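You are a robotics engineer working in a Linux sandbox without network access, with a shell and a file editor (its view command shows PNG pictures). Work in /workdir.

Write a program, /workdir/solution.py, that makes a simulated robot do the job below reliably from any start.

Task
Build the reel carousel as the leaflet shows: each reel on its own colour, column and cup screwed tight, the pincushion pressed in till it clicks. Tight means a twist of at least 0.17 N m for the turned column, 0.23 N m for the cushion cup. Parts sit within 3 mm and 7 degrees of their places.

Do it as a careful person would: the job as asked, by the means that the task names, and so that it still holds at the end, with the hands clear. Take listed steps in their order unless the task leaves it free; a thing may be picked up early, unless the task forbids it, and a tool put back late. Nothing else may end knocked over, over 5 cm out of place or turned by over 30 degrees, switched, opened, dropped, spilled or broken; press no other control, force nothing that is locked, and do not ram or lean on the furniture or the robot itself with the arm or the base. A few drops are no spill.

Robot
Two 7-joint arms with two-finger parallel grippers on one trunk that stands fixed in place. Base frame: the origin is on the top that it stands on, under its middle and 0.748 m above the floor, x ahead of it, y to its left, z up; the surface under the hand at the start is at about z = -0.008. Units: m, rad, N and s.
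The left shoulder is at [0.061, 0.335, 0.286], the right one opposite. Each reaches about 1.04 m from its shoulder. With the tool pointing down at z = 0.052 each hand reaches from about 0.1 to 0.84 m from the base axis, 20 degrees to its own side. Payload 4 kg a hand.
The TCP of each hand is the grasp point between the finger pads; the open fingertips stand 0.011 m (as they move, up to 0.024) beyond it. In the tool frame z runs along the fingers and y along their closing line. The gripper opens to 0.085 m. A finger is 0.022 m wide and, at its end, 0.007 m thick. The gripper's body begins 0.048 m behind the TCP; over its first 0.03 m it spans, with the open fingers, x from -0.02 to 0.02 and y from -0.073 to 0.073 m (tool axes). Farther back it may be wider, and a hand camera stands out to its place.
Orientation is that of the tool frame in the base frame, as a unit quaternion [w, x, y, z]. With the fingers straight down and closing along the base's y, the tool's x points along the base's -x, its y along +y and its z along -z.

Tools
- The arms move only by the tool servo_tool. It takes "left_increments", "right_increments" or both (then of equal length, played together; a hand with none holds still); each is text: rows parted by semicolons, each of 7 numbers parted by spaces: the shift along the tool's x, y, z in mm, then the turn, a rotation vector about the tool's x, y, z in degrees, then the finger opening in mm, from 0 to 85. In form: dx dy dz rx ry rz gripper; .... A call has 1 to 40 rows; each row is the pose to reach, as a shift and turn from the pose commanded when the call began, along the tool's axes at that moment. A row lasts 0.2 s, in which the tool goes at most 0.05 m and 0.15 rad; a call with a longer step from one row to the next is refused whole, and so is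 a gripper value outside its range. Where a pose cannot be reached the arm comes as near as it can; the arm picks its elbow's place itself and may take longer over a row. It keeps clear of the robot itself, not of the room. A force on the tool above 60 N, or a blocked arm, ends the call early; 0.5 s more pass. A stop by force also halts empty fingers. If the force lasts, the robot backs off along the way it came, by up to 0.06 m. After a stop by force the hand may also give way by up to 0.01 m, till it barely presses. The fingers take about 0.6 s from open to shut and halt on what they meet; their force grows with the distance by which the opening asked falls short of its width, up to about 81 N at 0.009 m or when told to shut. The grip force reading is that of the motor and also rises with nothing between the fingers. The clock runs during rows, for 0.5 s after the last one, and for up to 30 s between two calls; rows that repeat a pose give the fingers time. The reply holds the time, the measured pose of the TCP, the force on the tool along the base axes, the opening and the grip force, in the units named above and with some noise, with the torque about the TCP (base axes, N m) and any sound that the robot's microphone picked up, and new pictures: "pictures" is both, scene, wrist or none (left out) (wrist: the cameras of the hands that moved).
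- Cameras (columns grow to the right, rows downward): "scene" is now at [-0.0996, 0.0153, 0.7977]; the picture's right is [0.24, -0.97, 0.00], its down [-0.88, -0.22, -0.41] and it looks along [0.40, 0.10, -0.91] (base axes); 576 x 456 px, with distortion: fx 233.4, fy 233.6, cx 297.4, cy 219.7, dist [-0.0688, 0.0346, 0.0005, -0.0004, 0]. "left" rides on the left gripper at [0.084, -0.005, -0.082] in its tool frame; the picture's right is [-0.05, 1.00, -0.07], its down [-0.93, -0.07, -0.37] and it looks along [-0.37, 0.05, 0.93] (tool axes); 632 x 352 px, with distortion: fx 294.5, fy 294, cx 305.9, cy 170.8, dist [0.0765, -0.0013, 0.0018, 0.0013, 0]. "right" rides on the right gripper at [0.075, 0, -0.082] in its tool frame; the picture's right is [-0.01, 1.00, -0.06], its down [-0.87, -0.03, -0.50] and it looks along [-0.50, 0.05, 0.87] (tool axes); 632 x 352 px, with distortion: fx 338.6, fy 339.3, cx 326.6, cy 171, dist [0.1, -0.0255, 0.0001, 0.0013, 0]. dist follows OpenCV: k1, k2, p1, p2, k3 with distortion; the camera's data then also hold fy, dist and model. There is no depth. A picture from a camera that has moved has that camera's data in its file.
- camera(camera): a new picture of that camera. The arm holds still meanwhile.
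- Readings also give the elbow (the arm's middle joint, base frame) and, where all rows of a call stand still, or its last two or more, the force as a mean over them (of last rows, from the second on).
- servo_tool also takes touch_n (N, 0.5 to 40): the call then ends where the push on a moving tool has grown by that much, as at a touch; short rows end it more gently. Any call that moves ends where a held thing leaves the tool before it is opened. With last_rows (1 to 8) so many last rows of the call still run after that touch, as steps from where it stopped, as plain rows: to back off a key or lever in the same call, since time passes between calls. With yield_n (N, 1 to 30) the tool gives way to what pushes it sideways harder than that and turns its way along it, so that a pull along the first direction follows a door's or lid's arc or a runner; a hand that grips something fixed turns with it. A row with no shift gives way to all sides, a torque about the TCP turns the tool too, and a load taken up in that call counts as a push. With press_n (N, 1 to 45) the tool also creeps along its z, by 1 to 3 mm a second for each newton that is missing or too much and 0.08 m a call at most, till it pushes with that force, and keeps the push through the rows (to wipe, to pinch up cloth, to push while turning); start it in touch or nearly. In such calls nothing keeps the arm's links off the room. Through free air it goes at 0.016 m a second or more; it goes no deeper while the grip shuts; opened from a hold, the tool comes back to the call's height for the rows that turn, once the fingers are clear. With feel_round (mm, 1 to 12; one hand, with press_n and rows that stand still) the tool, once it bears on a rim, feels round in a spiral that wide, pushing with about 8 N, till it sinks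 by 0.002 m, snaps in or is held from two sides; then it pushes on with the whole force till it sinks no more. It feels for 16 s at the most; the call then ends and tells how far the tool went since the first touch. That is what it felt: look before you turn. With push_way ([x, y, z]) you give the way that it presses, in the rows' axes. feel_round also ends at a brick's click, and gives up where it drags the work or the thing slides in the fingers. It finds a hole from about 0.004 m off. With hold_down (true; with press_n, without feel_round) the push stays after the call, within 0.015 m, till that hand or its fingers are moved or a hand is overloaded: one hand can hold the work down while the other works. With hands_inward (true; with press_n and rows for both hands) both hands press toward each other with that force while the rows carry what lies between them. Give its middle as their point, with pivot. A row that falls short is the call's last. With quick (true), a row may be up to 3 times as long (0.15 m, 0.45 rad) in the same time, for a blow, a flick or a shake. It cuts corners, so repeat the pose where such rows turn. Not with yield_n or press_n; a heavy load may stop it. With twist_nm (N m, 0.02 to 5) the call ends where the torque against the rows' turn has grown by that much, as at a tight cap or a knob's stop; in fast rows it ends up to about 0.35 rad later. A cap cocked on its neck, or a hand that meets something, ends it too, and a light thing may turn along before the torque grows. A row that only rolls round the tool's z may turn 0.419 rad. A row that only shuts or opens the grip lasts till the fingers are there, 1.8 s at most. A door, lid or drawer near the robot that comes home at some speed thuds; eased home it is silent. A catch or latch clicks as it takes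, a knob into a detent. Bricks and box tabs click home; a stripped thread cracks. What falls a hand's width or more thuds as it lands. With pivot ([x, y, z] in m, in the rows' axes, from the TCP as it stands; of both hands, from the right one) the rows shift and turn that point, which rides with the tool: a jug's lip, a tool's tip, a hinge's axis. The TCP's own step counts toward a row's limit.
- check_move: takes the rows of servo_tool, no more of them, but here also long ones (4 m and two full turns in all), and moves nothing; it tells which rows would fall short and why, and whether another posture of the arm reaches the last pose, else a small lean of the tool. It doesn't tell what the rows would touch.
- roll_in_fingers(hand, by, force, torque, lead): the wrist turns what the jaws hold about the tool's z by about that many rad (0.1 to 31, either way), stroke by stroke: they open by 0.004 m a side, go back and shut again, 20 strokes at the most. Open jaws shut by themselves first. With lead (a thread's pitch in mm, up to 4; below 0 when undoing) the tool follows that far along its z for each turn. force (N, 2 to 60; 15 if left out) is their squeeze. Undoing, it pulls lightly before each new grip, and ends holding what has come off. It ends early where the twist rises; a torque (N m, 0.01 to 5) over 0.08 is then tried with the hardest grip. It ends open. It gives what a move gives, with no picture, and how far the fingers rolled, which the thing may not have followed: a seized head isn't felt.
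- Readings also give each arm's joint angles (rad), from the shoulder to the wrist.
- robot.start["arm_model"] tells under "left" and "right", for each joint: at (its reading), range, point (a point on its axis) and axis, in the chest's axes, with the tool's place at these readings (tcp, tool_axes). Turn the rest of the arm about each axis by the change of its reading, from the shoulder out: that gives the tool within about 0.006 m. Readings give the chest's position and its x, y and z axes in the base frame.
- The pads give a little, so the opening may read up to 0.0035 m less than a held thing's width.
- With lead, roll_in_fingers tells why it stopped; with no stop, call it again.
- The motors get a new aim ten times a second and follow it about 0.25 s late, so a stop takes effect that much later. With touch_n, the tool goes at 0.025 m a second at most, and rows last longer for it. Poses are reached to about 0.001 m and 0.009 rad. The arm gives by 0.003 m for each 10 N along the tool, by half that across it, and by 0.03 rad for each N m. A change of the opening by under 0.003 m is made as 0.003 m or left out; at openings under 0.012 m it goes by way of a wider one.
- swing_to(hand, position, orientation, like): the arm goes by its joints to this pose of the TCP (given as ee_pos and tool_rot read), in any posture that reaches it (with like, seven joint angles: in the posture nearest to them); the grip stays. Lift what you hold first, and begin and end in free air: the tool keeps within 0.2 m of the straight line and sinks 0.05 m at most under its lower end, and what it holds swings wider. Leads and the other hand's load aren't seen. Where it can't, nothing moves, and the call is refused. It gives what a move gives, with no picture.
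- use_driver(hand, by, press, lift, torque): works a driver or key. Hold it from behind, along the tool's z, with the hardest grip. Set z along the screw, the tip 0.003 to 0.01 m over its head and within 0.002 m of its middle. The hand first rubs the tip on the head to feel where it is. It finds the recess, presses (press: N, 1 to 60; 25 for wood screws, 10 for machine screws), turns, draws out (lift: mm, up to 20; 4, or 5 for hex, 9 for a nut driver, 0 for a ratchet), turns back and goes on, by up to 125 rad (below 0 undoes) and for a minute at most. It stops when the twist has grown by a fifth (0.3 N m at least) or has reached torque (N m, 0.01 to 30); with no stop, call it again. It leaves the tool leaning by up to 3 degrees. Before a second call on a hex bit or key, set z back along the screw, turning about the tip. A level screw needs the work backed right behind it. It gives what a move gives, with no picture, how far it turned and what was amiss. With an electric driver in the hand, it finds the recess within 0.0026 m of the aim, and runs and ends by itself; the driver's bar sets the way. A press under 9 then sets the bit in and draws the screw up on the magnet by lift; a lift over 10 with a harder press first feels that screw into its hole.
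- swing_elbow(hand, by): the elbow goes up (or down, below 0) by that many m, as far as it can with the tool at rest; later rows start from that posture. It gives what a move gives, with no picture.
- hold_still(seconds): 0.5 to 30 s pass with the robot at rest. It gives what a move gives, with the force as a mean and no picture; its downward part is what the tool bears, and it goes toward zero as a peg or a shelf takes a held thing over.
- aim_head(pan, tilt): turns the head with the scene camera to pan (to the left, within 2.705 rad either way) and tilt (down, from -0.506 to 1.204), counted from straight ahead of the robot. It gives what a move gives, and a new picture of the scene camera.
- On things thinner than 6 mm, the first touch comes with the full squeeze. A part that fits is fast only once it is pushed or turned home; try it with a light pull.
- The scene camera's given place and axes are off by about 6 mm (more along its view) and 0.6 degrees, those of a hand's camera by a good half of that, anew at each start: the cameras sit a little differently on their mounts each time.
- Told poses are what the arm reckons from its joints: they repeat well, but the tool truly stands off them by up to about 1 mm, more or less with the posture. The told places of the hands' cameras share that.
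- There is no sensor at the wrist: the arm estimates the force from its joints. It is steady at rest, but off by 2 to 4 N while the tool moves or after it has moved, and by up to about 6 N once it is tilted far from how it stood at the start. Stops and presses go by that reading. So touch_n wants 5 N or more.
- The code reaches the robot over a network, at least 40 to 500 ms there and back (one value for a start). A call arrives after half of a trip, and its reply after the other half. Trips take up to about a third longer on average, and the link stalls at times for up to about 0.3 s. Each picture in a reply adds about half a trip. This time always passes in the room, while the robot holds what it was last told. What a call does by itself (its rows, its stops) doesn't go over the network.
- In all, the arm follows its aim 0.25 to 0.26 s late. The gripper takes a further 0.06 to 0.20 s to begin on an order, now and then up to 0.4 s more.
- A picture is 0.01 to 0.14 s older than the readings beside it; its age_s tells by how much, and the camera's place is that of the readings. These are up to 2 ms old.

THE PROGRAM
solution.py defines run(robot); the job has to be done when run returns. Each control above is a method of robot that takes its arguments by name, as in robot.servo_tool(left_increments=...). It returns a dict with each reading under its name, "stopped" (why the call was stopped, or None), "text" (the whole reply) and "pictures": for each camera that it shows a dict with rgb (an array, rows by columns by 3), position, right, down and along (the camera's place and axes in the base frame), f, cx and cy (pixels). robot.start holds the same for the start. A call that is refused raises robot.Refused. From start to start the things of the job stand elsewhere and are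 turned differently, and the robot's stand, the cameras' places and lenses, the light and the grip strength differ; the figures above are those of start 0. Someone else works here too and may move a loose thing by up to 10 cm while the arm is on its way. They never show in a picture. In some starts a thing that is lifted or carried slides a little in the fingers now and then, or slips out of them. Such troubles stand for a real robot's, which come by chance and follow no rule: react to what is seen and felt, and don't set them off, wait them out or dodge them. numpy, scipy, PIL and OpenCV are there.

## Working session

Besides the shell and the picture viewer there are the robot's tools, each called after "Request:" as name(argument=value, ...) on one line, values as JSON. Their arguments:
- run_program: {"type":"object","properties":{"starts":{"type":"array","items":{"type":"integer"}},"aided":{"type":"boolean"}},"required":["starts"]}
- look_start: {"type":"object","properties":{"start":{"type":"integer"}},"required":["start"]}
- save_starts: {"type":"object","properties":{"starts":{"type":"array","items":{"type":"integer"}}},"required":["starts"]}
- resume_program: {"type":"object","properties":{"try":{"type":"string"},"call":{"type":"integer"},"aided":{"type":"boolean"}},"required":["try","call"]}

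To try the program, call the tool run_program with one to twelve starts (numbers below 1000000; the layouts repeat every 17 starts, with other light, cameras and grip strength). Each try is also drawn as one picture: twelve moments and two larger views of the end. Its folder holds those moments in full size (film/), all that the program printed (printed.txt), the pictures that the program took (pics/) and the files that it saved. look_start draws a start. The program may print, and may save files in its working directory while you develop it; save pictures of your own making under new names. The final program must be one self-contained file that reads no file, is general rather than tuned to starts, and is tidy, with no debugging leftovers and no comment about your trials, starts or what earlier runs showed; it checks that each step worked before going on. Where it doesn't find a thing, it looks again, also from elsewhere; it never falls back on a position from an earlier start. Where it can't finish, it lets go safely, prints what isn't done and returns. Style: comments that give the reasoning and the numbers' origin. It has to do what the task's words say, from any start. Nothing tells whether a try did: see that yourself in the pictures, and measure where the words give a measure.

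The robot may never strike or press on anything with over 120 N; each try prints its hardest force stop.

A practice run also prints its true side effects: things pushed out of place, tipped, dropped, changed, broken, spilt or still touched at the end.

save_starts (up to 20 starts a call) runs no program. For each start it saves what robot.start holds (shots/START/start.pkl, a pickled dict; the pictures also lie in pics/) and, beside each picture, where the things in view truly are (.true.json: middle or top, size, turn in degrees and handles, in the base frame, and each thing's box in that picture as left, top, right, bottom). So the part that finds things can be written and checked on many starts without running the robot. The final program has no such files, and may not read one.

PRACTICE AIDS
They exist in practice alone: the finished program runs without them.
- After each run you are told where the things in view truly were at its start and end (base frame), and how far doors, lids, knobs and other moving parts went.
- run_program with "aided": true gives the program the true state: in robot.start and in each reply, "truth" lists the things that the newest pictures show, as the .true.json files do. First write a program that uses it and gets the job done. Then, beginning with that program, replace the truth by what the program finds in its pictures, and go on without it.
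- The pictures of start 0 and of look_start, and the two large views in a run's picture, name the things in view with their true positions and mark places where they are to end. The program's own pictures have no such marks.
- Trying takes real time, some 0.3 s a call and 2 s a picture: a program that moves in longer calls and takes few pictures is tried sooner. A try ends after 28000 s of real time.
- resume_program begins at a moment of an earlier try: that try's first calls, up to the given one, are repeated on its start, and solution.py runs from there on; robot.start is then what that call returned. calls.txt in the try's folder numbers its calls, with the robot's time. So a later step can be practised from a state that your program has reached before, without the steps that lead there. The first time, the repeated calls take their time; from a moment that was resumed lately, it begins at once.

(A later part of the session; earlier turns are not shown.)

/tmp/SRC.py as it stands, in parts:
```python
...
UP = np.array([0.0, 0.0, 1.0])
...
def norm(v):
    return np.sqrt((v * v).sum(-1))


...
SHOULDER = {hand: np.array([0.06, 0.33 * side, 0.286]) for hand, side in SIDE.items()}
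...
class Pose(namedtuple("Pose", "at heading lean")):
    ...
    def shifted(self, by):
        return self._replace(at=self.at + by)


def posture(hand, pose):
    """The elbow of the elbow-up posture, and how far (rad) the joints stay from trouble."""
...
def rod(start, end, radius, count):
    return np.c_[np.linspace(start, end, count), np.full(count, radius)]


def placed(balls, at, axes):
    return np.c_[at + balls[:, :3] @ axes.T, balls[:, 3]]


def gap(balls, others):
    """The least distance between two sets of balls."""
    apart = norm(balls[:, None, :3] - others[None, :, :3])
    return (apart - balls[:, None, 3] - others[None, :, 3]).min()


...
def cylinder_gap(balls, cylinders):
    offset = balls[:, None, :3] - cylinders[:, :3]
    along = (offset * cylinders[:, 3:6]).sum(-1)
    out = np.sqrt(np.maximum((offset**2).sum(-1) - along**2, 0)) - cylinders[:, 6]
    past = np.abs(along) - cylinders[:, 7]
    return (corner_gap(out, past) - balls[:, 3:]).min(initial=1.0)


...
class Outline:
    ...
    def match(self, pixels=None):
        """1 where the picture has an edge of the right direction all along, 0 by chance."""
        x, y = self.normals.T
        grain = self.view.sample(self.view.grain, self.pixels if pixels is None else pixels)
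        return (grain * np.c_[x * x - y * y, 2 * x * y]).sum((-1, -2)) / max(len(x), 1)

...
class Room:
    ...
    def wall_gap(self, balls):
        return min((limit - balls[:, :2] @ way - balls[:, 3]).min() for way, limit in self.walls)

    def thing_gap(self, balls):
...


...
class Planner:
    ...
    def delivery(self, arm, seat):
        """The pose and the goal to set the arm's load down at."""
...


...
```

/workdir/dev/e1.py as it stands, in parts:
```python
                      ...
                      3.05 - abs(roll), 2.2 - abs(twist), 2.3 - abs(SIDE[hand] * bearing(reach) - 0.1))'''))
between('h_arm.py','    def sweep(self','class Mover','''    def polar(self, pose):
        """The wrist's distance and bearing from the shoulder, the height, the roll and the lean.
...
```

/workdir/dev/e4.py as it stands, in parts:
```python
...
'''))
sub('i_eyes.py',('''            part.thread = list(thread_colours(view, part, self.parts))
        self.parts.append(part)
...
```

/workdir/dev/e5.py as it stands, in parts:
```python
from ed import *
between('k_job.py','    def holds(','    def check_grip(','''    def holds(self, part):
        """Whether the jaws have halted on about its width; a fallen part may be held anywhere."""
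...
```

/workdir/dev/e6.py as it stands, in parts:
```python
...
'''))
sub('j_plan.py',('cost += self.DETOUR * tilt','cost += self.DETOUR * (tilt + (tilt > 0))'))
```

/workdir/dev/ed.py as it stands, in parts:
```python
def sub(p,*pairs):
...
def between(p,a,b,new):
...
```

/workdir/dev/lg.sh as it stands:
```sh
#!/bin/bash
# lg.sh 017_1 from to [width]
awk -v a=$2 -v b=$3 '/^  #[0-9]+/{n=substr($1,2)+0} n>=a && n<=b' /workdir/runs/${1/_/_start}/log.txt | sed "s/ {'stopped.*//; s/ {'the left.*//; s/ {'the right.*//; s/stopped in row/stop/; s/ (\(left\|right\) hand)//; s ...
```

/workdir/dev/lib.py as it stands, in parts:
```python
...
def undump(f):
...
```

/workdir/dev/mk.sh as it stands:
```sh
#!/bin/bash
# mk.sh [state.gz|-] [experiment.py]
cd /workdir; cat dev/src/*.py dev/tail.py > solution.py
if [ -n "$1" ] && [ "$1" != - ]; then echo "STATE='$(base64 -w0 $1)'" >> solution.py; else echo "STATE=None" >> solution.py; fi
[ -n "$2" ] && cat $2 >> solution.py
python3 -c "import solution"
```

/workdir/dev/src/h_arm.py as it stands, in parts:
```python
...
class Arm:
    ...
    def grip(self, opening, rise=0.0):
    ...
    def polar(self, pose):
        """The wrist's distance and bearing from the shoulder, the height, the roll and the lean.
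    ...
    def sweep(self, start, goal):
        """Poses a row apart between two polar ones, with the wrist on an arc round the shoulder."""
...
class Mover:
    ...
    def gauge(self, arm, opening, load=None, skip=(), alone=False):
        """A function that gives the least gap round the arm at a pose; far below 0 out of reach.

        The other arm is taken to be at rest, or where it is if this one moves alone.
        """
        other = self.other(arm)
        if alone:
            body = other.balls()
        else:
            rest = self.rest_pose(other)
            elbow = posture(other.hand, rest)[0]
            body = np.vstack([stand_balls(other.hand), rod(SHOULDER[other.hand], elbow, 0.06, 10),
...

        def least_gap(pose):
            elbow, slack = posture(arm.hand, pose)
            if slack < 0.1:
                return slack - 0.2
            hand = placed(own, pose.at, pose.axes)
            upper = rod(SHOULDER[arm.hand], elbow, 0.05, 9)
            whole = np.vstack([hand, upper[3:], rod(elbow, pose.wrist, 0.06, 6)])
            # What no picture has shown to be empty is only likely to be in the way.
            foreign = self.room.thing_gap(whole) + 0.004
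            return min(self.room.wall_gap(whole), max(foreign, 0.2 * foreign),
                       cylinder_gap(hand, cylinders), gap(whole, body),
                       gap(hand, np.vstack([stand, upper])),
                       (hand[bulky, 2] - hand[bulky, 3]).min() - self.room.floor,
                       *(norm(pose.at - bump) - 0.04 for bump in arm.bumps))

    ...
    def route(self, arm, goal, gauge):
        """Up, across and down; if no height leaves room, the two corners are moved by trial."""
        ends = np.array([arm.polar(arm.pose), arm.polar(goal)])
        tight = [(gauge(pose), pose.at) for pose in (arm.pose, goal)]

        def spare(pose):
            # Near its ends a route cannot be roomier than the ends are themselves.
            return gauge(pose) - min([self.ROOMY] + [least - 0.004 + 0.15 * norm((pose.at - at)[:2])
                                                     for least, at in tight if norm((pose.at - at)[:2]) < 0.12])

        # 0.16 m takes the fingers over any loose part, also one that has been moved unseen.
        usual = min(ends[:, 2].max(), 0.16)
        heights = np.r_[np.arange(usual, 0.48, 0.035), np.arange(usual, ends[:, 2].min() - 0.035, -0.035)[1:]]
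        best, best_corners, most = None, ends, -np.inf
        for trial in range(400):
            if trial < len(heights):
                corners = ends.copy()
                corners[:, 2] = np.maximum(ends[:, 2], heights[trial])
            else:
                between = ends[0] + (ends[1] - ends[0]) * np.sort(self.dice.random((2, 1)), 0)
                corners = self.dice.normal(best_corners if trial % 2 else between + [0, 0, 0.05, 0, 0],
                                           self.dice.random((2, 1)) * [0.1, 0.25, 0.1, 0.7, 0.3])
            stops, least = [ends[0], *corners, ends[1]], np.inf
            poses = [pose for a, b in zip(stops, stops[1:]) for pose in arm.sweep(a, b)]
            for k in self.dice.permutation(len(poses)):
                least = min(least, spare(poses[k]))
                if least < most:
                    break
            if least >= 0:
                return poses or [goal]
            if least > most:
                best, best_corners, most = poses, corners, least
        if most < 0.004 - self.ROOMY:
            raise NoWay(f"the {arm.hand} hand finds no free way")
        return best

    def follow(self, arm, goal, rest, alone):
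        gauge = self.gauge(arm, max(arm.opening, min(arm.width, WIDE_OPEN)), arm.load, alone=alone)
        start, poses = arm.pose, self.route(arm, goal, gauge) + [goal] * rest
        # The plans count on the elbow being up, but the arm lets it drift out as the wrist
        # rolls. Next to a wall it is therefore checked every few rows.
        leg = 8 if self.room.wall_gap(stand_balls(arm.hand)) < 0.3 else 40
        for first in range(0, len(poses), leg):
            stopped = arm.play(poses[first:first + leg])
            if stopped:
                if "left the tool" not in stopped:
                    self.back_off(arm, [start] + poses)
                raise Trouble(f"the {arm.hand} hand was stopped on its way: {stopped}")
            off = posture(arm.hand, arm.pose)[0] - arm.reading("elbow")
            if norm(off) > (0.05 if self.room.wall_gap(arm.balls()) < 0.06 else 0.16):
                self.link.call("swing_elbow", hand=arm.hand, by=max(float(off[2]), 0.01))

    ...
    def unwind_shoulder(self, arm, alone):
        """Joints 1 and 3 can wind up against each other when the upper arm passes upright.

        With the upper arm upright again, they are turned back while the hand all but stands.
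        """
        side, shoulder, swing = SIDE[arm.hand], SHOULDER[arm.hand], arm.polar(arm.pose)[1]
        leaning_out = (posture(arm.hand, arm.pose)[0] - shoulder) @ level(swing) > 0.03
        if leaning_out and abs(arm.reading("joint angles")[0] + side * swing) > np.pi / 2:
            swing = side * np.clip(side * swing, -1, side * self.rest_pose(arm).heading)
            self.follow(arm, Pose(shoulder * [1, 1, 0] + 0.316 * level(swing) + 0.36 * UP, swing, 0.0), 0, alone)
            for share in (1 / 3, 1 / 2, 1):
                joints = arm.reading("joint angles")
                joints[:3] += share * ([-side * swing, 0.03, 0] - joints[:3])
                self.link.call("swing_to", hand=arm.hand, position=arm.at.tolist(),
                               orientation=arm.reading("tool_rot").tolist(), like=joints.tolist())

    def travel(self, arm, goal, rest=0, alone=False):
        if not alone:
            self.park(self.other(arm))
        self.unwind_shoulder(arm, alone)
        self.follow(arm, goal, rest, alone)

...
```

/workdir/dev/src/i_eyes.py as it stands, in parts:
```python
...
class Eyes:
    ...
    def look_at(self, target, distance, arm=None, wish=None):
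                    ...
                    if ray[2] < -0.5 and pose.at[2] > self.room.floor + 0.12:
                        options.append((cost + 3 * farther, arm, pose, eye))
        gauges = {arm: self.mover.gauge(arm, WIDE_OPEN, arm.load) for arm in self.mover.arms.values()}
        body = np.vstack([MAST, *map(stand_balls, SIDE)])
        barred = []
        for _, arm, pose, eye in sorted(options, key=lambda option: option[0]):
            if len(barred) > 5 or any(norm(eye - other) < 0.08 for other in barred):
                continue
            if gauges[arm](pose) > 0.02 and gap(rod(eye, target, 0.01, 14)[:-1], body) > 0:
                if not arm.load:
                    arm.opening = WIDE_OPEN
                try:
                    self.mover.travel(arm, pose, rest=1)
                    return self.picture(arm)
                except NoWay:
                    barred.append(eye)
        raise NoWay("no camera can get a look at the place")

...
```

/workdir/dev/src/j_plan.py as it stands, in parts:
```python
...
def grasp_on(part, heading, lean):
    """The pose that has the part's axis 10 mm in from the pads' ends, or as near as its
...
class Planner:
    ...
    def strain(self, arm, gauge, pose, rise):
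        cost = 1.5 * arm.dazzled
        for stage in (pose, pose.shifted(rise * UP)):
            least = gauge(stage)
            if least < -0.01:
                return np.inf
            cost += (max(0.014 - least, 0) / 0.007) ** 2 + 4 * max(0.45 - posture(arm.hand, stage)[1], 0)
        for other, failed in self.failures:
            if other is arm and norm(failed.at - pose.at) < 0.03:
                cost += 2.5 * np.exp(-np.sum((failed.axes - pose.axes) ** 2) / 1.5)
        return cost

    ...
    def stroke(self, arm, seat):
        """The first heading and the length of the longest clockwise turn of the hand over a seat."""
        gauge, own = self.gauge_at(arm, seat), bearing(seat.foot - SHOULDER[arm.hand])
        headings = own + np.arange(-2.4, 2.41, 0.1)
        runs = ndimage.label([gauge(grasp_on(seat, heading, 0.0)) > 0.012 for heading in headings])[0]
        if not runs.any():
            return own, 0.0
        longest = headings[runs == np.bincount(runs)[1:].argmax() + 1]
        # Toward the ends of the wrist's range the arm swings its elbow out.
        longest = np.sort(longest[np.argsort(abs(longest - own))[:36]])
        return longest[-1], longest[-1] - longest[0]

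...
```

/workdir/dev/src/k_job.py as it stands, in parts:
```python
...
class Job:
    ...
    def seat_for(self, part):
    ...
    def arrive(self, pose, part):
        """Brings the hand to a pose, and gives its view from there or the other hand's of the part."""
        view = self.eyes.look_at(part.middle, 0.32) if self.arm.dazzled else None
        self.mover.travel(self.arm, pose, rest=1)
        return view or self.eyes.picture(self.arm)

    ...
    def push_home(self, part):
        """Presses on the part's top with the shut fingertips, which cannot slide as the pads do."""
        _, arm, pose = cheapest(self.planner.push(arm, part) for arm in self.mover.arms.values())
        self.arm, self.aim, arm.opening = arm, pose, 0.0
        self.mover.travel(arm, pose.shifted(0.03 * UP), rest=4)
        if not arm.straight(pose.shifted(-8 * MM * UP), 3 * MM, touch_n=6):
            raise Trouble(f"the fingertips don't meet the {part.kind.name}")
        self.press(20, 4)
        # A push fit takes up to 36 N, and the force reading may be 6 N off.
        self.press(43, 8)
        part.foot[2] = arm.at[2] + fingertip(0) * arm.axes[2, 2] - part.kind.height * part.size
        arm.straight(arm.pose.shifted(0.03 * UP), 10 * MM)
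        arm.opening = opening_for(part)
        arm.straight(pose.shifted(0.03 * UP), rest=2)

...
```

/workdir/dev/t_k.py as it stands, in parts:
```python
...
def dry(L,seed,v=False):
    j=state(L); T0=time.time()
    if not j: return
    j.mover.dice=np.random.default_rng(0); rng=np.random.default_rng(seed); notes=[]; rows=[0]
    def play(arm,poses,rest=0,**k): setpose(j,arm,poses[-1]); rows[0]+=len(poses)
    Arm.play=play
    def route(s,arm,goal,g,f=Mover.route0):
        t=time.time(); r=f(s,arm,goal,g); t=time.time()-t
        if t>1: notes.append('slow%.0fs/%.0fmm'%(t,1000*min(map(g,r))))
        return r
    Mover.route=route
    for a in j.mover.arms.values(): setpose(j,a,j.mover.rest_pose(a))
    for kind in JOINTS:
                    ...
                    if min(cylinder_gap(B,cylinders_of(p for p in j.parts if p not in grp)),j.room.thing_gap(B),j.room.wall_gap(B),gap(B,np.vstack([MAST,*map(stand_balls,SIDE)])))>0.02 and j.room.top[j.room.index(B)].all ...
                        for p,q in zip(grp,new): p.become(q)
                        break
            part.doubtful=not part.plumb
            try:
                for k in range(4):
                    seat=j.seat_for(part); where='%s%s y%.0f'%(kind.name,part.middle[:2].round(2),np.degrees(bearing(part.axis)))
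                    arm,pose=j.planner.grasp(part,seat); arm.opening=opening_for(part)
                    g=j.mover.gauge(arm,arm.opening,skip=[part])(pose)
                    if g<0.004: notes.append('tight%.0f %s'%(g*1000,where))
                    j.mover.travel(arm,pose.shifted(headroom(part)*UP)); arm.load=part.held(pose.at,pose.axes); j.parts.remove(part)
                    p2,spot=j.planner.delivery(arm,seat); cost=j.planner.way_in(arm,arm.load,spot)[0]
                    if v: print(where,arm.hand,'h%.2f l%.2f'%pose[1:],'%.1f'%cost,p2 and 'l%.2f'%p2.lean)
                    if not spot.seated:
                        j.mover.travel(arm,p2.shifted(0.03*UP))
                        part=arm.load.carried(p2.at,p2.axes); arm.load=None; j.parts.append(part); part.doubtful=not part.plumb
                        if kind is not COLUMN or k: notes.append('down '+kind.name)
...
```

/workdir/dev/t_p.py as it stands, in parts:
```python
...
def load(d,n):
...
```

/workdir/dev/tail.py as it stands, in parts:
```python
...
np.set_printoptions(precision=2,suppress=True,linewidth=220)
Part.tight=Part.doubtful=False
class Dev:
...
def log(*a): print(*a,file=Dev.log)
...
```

View /workdir/runs/030_start103/film.png

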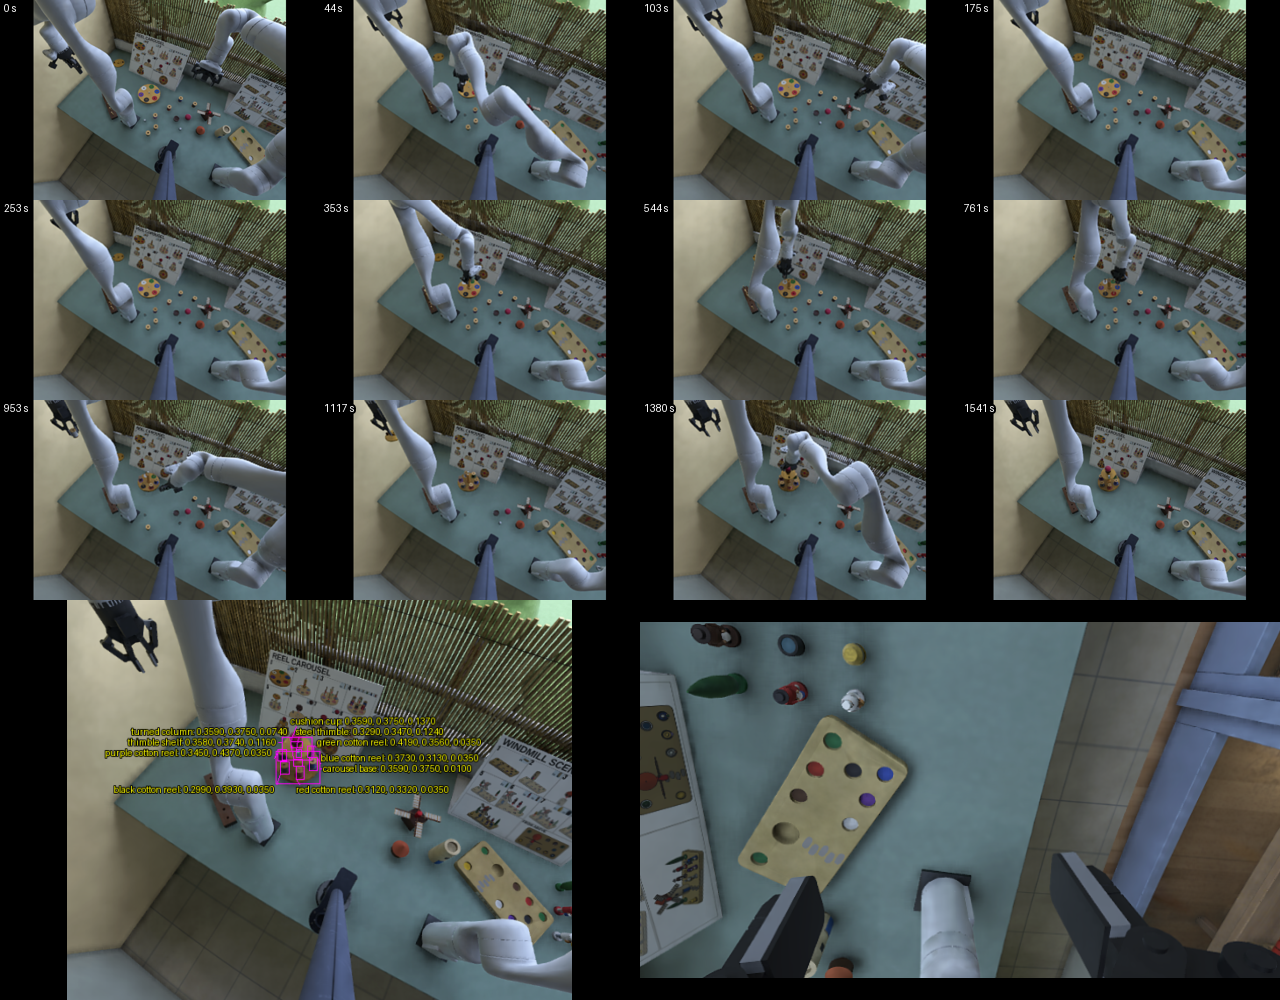

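```bash
cd /workdir/dev && ./lg.sh 030_103 325 348 130
```

```text
  #325 t867 r n1  [347.4 285.6 108.6] h1.57 l-0.01 F [-1.7, -0.1, 1.4] w30.4/0 g80 e0.03 q1.1,-0.2,0.2 
  #326 t868 r n1  [347.3 284.4 102.6] h1.57 l-0.01 F [-1.6, -1.1, 2.2] w30.4/0 g80 e0.03 q1.1,-0.2,0.2 
  #327 t874 r n26 {'touch_n': 5} [347.1 285.4  53.4] h1.56 l-0.01 F [-1.3, 0.5, 4.0] w30.4/0 g80 e0.03 q1.1,-0.2,0.2 
  #328 t875 r n6 {'press_n': 6} [347.2 285.5  53.3] h1.56 l-0.01 F [-1.6, -0.1, 6.8] w30.4/0 g80 e0.03 q1.1,-0.2,0.2 
  #329 t876 r n1  [347.2 285.4  53.1] h1.56 l-0.01 F [-2.2, 1.2, -0.4] w42.4/42 g0 e0.03 q1.1,-0.2,0.2 
  #330 t878 r n5  [346.4 284.5 101.8] h1.56 l-0.02 F [0.9, 0.2, -0.7] w42.4/42 g0 e0.03 q1.1,-0.2,0.2 
== finish #330 t878 reel[347. 285.  34.]
  #331 picture right
  base [-0.   0.1  0. ] dyaw0.000 yaw5.2 share0.45 m0.96  err[ 0.  -1.4 -0.5] tilt0 carousel
  seated reel felt [ 0.3  0.6 -0.3] ('seen', [0.4, 0.1, -0.6], 'yaw-0.002', 'share0.84 m0.78')  err[ 0.1 -1.6 -0.8] tilt0 blue (ar
== pick #331 t878 reel
  grasp reel[111. 150.  13.] right h1.31 l0.20 cpu0.3
  #332 t882 r n11  [112.2 151.5  82.8] h1.31 l0.20 F [-0.2, 0.8, 1.3] w42.4/42 g0 e0.04 q0.8,-0.2,0.1 
  #333 picture right
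  confirm [-0.9  0.7  0. ] m0.89  err[ 0.3 -0.8 -0.7] tilt0 white
  #334 t883 r n1  [112.  152.7  67.5] h1.31 l0.20 F [-0.8, -0.7, 2.9] w42.4/42 g0 e0.04 q0.8,-0.2,0.1 
  #335 t886 r n7 {'touch_n': 8} [111.3 153.   33.9] h1.31 l0.20 F [-1.4, 1.2, 2.4] w42.4/42 g0 e0.04 q0.9,-0.2,0.1 
  #336 t887 r n1  [110.9 153.5  34. ] h1.31 l0.20 F [-1.7, 1.3, 1.8] w30.4/0 g80 e0.04 q0.9,-0.2,0.1 
  #337 t889 r n5  [110.4 153.3  82.4] h1.31 l0.20 F [-1.2, 0.3, 0.1] w30.4/0 g80 e0.04 q0.8,-0.2,0.1 
== deliver #337 t889
  #338 t897 r n33  [327.5 394.6 129.9] h-1.57 l0.20 F [-14.9, -3.9, 16.6] w30.4/0 g80 e0.01 q1.3,0.3,-0.4 
  #339 picture right
  load d [-0. -0.  0.] foot [ 4.6 -0.  40.5] tilt-0.000 share0.55 m0.70 m0 0.71  err[-0.6  0.1 -0.8] tilt1 white cpu0.0
  #340 t902 r n19  [279.9 308.1 230.6] h0.71 l-0.34 F [-1.5, -0.7, 0.9] w30.4/0 g79 e0.00 q0.7,0.1,0.2 
  #341 picture right
  find_base [44.7 37.3  0. ] dyaw-0.215 red-127 [-127.0] cpu1.9
!! TROUBLE #341 in sight_base: the base was not where it had been
Trying again: the base was not where it had been.
== deliver #341 t902
== put_down #341 t902 reel[325. 200.  13.]
  #342 t910 r n9  [326.2 201.8  63.9] h1.04 l0.20 F [0.0, -1.2, -0.5] w30.4/0 g80 e0.02 q1.1,-0.1,0.1 
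  #343 picture right
  load d [0.2 0.  0.7] foot [ 4.8  0.  41.2] tilt0.000 share0.57 m0.79 m0 0.75  err[-0.4 -1.1 -1.5] tilt0 white cpu0.0
  base [0. 0. 0.] dyaw0.000 yaw-7.1 share0.03 m0.82  err[-0.3 -1.2 -0.5] tilt0 carousel
  #344 t911 r n3  [326.1 203.3  43.3] h1.05 l0.20 F [1.0, 1.3, 0.5] w30.4/0 g80 e0.02 q1.1,-0.1,0.1 
  #345 t914 r n10 {'touch_n': 5} [327.1 202.4  33.9] h1.05 l0.20 F [-0.3, 2.4, 2.7] w30.4/0 g80 e0.02 q1.1,-0.1,0.1 stop 9: TOUCH
  #346 t915 r n1  [327.1 202.4  33.8] h1.05 l0.20 F [-0.5, 2.2, 2.3] w42.4/42 g0 e0.02 q1.1,-0.1,0.1 
  #347 t917 r n5  [326.7 203.   82.7] h1.05 l0.20 F [-1.8, -0.5, 0.1] w42.4/42 g0 e0.02 q1.0,-0.1,0.1 
== pick #347 t917 reel
  grasp reel[325. 199.  13.] left h0.00 l0.20 cpu0.6
  #348 t920 r n8  [295.4 161.  227.4] h1.10 l-0.35 F [-0.5, -0.9, 0.7] w85.3/85 g0 e0.02 q0.4,-0.1,0.1 
```

```bash
cd /workdir/dev && cat > /tmp/a.py <<'E'
import sys; sys.path.insert(0,'/workdir/dev')
from lib import *
j=undump('/workdir/runs/030_start103/s0337.gz'); arm=j.arm
pose,seat=j.planner.delivery(arm,j.seat_for(arm.load)); goal=pose.shifted((48*seat.size+.016)*UP)
g=j.mover.gauge(arm,max(arm.opening,arm.width),arm.load)
for p in j.mover.route(arm,goal,g): print((p.at*1000).round(),'%.2f %.1f'%(p.heading,g(p)*1000))
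print([(p.kind.name,(p.foot*1000).round()) for p in j.parts if p.seated][:2])
for n in (333,339,341):
    print([(t['centre'],t['yaw']) for t in pickle.load(gzip.open('/workdir/runs/030_start103/v%04d.gz'%n))['truth'] if 'base' in t['name']])
E
OMP_NUM_THREADS=1 python3 /tmp/a.py | tail -22; sed -n '338,339p' ../runs/030_start103/calls.txt | cut -c1-400
```

```text
[226. 240. 157.] 0.49 71.0
[242. 256. 158.] 0.37 66.5
[258. 270. 160.] 0.25 50.9
[275. 281. 161.] 0.13 34.4
[291. 290. 163.] 0.01 24.3
[290. 289. 159.] -0.11 23.6
[288. 289. 156.] -0.23 21.9
[286. 292. 152.] -0.35 19.2
[284. 297. 148.] -0.47 15.2
[284. 303. 145.] -0.60 10.0
[284. 311. 141.] -0.72 3.8
[286. 321. 138.] -0.84 -3.6
[290. 331. 134.] -0.96 -10.4
[295. 343. 131.] -1.08 -13.7
[303. 355. 127.] -1.21 -10.1
[312. 366. 124.] -1.33 1.3
[324. 378. 120.] -1.45 16.0
[337. 389. 116.] -1.57 -107.8
[('column', array([311., 336.,  14.])), ('dowel', array([373., 341.,  -2.]))]
[([0.311, 0.337, 0.01], -115.0)]
[([0.358, 0.389, 0.01], -132.0)]
[([0.356, 0.374, 0.01], -127.0)]
338 896.8 s servo_tool
339 897.0 s camera
```

```bash
cd /workdir/dev && python3 - <<'E'
from ed import *
sub('h_arm.py',('''        """A function that gives the least gap round the arm at a pose; far below 0 out of reach.

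        The other arm''','''        """A function that gives the arm's gaps at a pose: to the end of its reach, to walls, to
        foreign things, to parts, to the robot, to the table and to where it has bumped.

        The other arm'''))
between('h_arm.py',"        def least_gap(pose):","        # 0.16 m takes",'''        def gaps(pose):
            elbow, slack = posture(arm.hand, pose)
            if slack < 0:
                return np.r_[slack / 4 - 0.005, np.ones(6)]
            hand = placed(own, pose.at, pose.axes)
            upper = rod(SHOULDER[arm.hand], elbow, 0.05, 9)
            whole = np.vstack([hand, upper[3:], rod(elbow, pose.wrist, 0.06, 6)])
            # What no picture has shown to be empty is only likely to be in the way.
            foreign = self.room.thing_gap(whole) + 0.004
            return np.array([slack / 4 - 0.005, self.room.wall_gap(whole), max(foreign, 0.3 * foreign),
                             cylinder_gap(hand, cylinders),
                             min(gap(whole, body), gap(hand, np.vstack([stand, upper]))),
                             (hand[bulky, 2] - hand[bulky, 3]).min() - self.room.floor,
                             min((norm(pose.at - bump) - 0.04 for bump in arm.bumps), default=1)])

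        return gaps

    def route(self, arm, goal, gauge):
        """Up, across and down; if no height leaves room, the two corners are moved by trial."""
        ends = np.array([arm.polar(arm.pose), arm.polar(goal)])
        tight = [(gauge(pose), pose.at) for pose in (arm.pose, goal)]

        def spare(pose):
            # Near its ends a route cannot be roomier than the ends are themselves.
            wanted = self.ROOMY
            for gaps, at in tight:
                if norm((pose.at - at)[:2]) < 0.12:
                    wanted = np.minimum(wanted, gaps - 0.002 + 0.15 * norm((pose.at - at)[:2]))
            # At -1, no more than a sixth of the wanted gap is left.
            return ((gauge(pose) - wanted) / np.maximum(wanted / 1.2, 0.004)).min()

''')
sub('h_arm.py',("if most < 0.004 - self.ROOMY:","if most < -1:"),
("""            poses = [pose for a, b in zip(stops, stops[1:]) for pose in arm.sweep(a, b)]
""","""            # The arm lags by about a row, so it waits that long at a corner in order not to cut it.
            legs = [arm.sweep(a, b) for a, b in zip(stops, stops[1:])]
            poses = [pose for leg in legs for pose in leg + leg[-1:]]
"""),
("self.route(arm, goal, gauge) + [goal] * rest","self.route(arm, goal, gauge)"),
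("def follow(self, arm, goal, rest, alone)","def follow(self, arm, goal, alone)"),
("0.36 * UP, swing, 0.0), 0, alone)","0.36 * UP, swing, 0.0), alone)"),
("def travel(self, arm, goal, rest=0, alone=False)","def travel(self, arm, goal, alone=False)"),
("self.follow(arm, goal, rest, alone)","self.follow(arm, goal, alone)"))
sub('i_eyes.py',("gauges[arm](pose) > 0.02","gauges[arm](pose).min() > 0.02"),("travel(arm, pose, rest=1)","travel(arm, pose)"))
sub('j_plan.py',("""            least = gauge(stage)
            if least < -0.01:
                return np.inf
            cost += (max(0.014 - least, 0) / 0.007) ** 2 + 4 * max(0.45 - posture(arm.hand, stage)[1], 0)
""","""            least, slack = gauge(stage).min(), posture(arm.hand, stage)[1]
            if least < -0.01 or slack < 0.1:
                return np.inf
            cost += (max(0.014 - least, 0) / 0.007) ** 2 + 4 * max(0.45 - slack, 0)
"""),("[gauge(grasp_on(seat, heading, 0.0)) > 0.012 for","[gauge(grasp_on(seat, heading, 0.0)).min() > 0.012 for"))
sub('k_job.py',("travel(self.arm, pose, rest=1)","travel(self.arm, pose)"),
("""        self.mover.travel(arm, pose.shifted(0.03 * UP), rest=4)
""","""        self.mover.travel(arm, pose.shifted(0.03 * UP))
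        arm.grip(0)
"""))
sub('/workdir/dev/t_k.py',("1000*min(map(g,r))","1000*min(g(p).min() for p in r)"),("skip=[part])(pose)","skip=[part])(pose).min()"),
("    if not j: return\n","    if not j: return\n    for a in j.mover.arms.values(): a.bumps=[]; a.dazzled=False\n"),
("if t>1: notes","if t>1 or min(g(p)[3] for p in r)<0.004: notes"),("'slow%.0fs/%.0fmm'%(t,1000*min(g(p).min() for p in r))","'slow%.0fs/%s'%(t,[(k,int(x*1000)) for k,x in enumerate(np.min([g(p) for p in r],0)) if x<.015])"))
E
export OMP_NUM_THREADS=1; (python3 t_k.py "range(17)" "[0,1]" > /tmp/k0.txt 2>&1 &  python3 t_k.py "range(17)" "[2,3]" > /tmp/k1.txt 2>&1; wait); cat /tmp/k0.txt /tmp/k1.txt | awk -F'|' 'NF>3 || NF<3' | cut -c1-260
python3 - <<'E'
import glob,re
for d in sorted(glob.glob('/workdir/runs/0[23]*/log.txt')):
    L=open(d).read().split('\n'); out=[]
    for l in L:
        m=re.match(r'  #(\d+) t(\d+) . n(\d+)  \[.* F \[(\S+), (\S+), (\S+)\]',l)
        if m: n=m[1]
        if m and int(m[3])>2 and max(abs(float(m[i])) for i in (4,5,6))>9: out.append(f'#{n} F{m[4]},{m[5]},{m[6]}')
        m=re.match(r'  base \[\s*(\S+)\s+(\S+)\s',l)
        if m and max(abs(float(m[i])) for i in (1,2))>4: out.append(f'#{n} base{m[1]},{m[2]}')
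    if out: print(d.split('/')[-2],' | '.join(out))
E
```

```text
0 | 0 | 11 | tight-1 dowel[0.19 0.44] y0
2 | 0 | 12 | tight-5 dowel[0.2  0.46] y0
3 | 0 | 13 | tight-3 dowel[0.1 0.2] y0
4 | 0 | 16 | slow2s/[] | down cup
7 | 0 | 12 | tight-4 dowel[0.1 0.7] y0
8 | 0 | 14 | tight-0 cup[ 0.24 -0.23] y0
10 | 0 | 12 | tight-1 dowel[0.2  0.48] y0 | tight-3 dowel[0.2  0.52] y0
11 | 0 | 23 | slow1s/[(3, 14)] | tight-2 dowel[0.2  0.41] y0 | tight-1 dowel[0.2  0.37] y0 | tight-5 dowel[0.2  0.45] y0 | down cup
13 | 0 | 15 | down column | FAIL thimble[0.63 0.23] y0: there is no room to handle the thimble
15 | 0 | 14 | down cup
1 | 1 | 19 | slow1s/[] | down cup
6 | 1 | 18 | down column
10 | 1 | 15 | down column
11 | 1 | 21 | down column | tight-2 dowel[0.2  0.41] y0 | tight-1 dowel[0.2  0.37] y0 | tight-5 dowel[0.2  0.45] y0 | down cup
12 | 1 | 12 | down column
15 | 1 | 13 | down cup
1 | 2 | 12 | down column
2 | 2 | 17 | down column | tight-5 dowel[0.2  0.46] y0
7 | 2 | 16 | down column | slow1s/[]
10 | 2 | 15 | tight-1 dowel[0.2  0.48] y0 | tight-3 dowel[0.2  0.52] y0
11 | 2 | 15 | slow1s/[] | tight1 cup[ 0.17 -0.28] y0
12 | 2 | 10 | slow2s/[] | slow1s/[(3, 11)]
15 | 2 | 15 | down cup
1 | 3 | 16 | slow1s/[] | slow2s/[]
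4 | 3 | 13 | slow1s/[]
6 | 3 | 17 | down column
7 | 3 | 13 | tight-3 column[0.39 0.72] y-168
11 | 3 | 21 | down column | tight-2 dowel[0.2  0.41] y0 | tight-1 dowel[0.2  0.37] y0 | tight-5 dowel[0.2  0.45] y0
12 | 3 | 8 | tight-3 column[0.49 0.36] y-62
13 | 3 | 15 | down column
14 | 3 | 18 | down cup
15 | 3 | 13 | down cup
022_start22 #556 F-10.3,4.8,31.6 | #574 F-11.7,5.5,31.4
022_start33 #56 base-0.1,-10.8 | #69 base-0.4,10.6
022_start36 #408 F0.8,1.8,9.7
025_start138 #113 F-0.5,-0.1,10.9 | #420 F-3.1,-0.2,9.8
025_start14 #368 F2.4,-3.5,12.3 | #370 base-7.1,-8.4
030_start103 #338 F-14.9,-3.9,16.6 | #449 F-3.9,1.0,9.8
```

```bash
cd /workdir/dev && sed -i 's/^Part.tight=Part.doubtful=False/Part.tight=Part.doubtful=False; Arm.dazzled=False; Arm.bumps=[]/' tail.py && ./mk.sh - dev/x9.py
```

```text
(no output)
```

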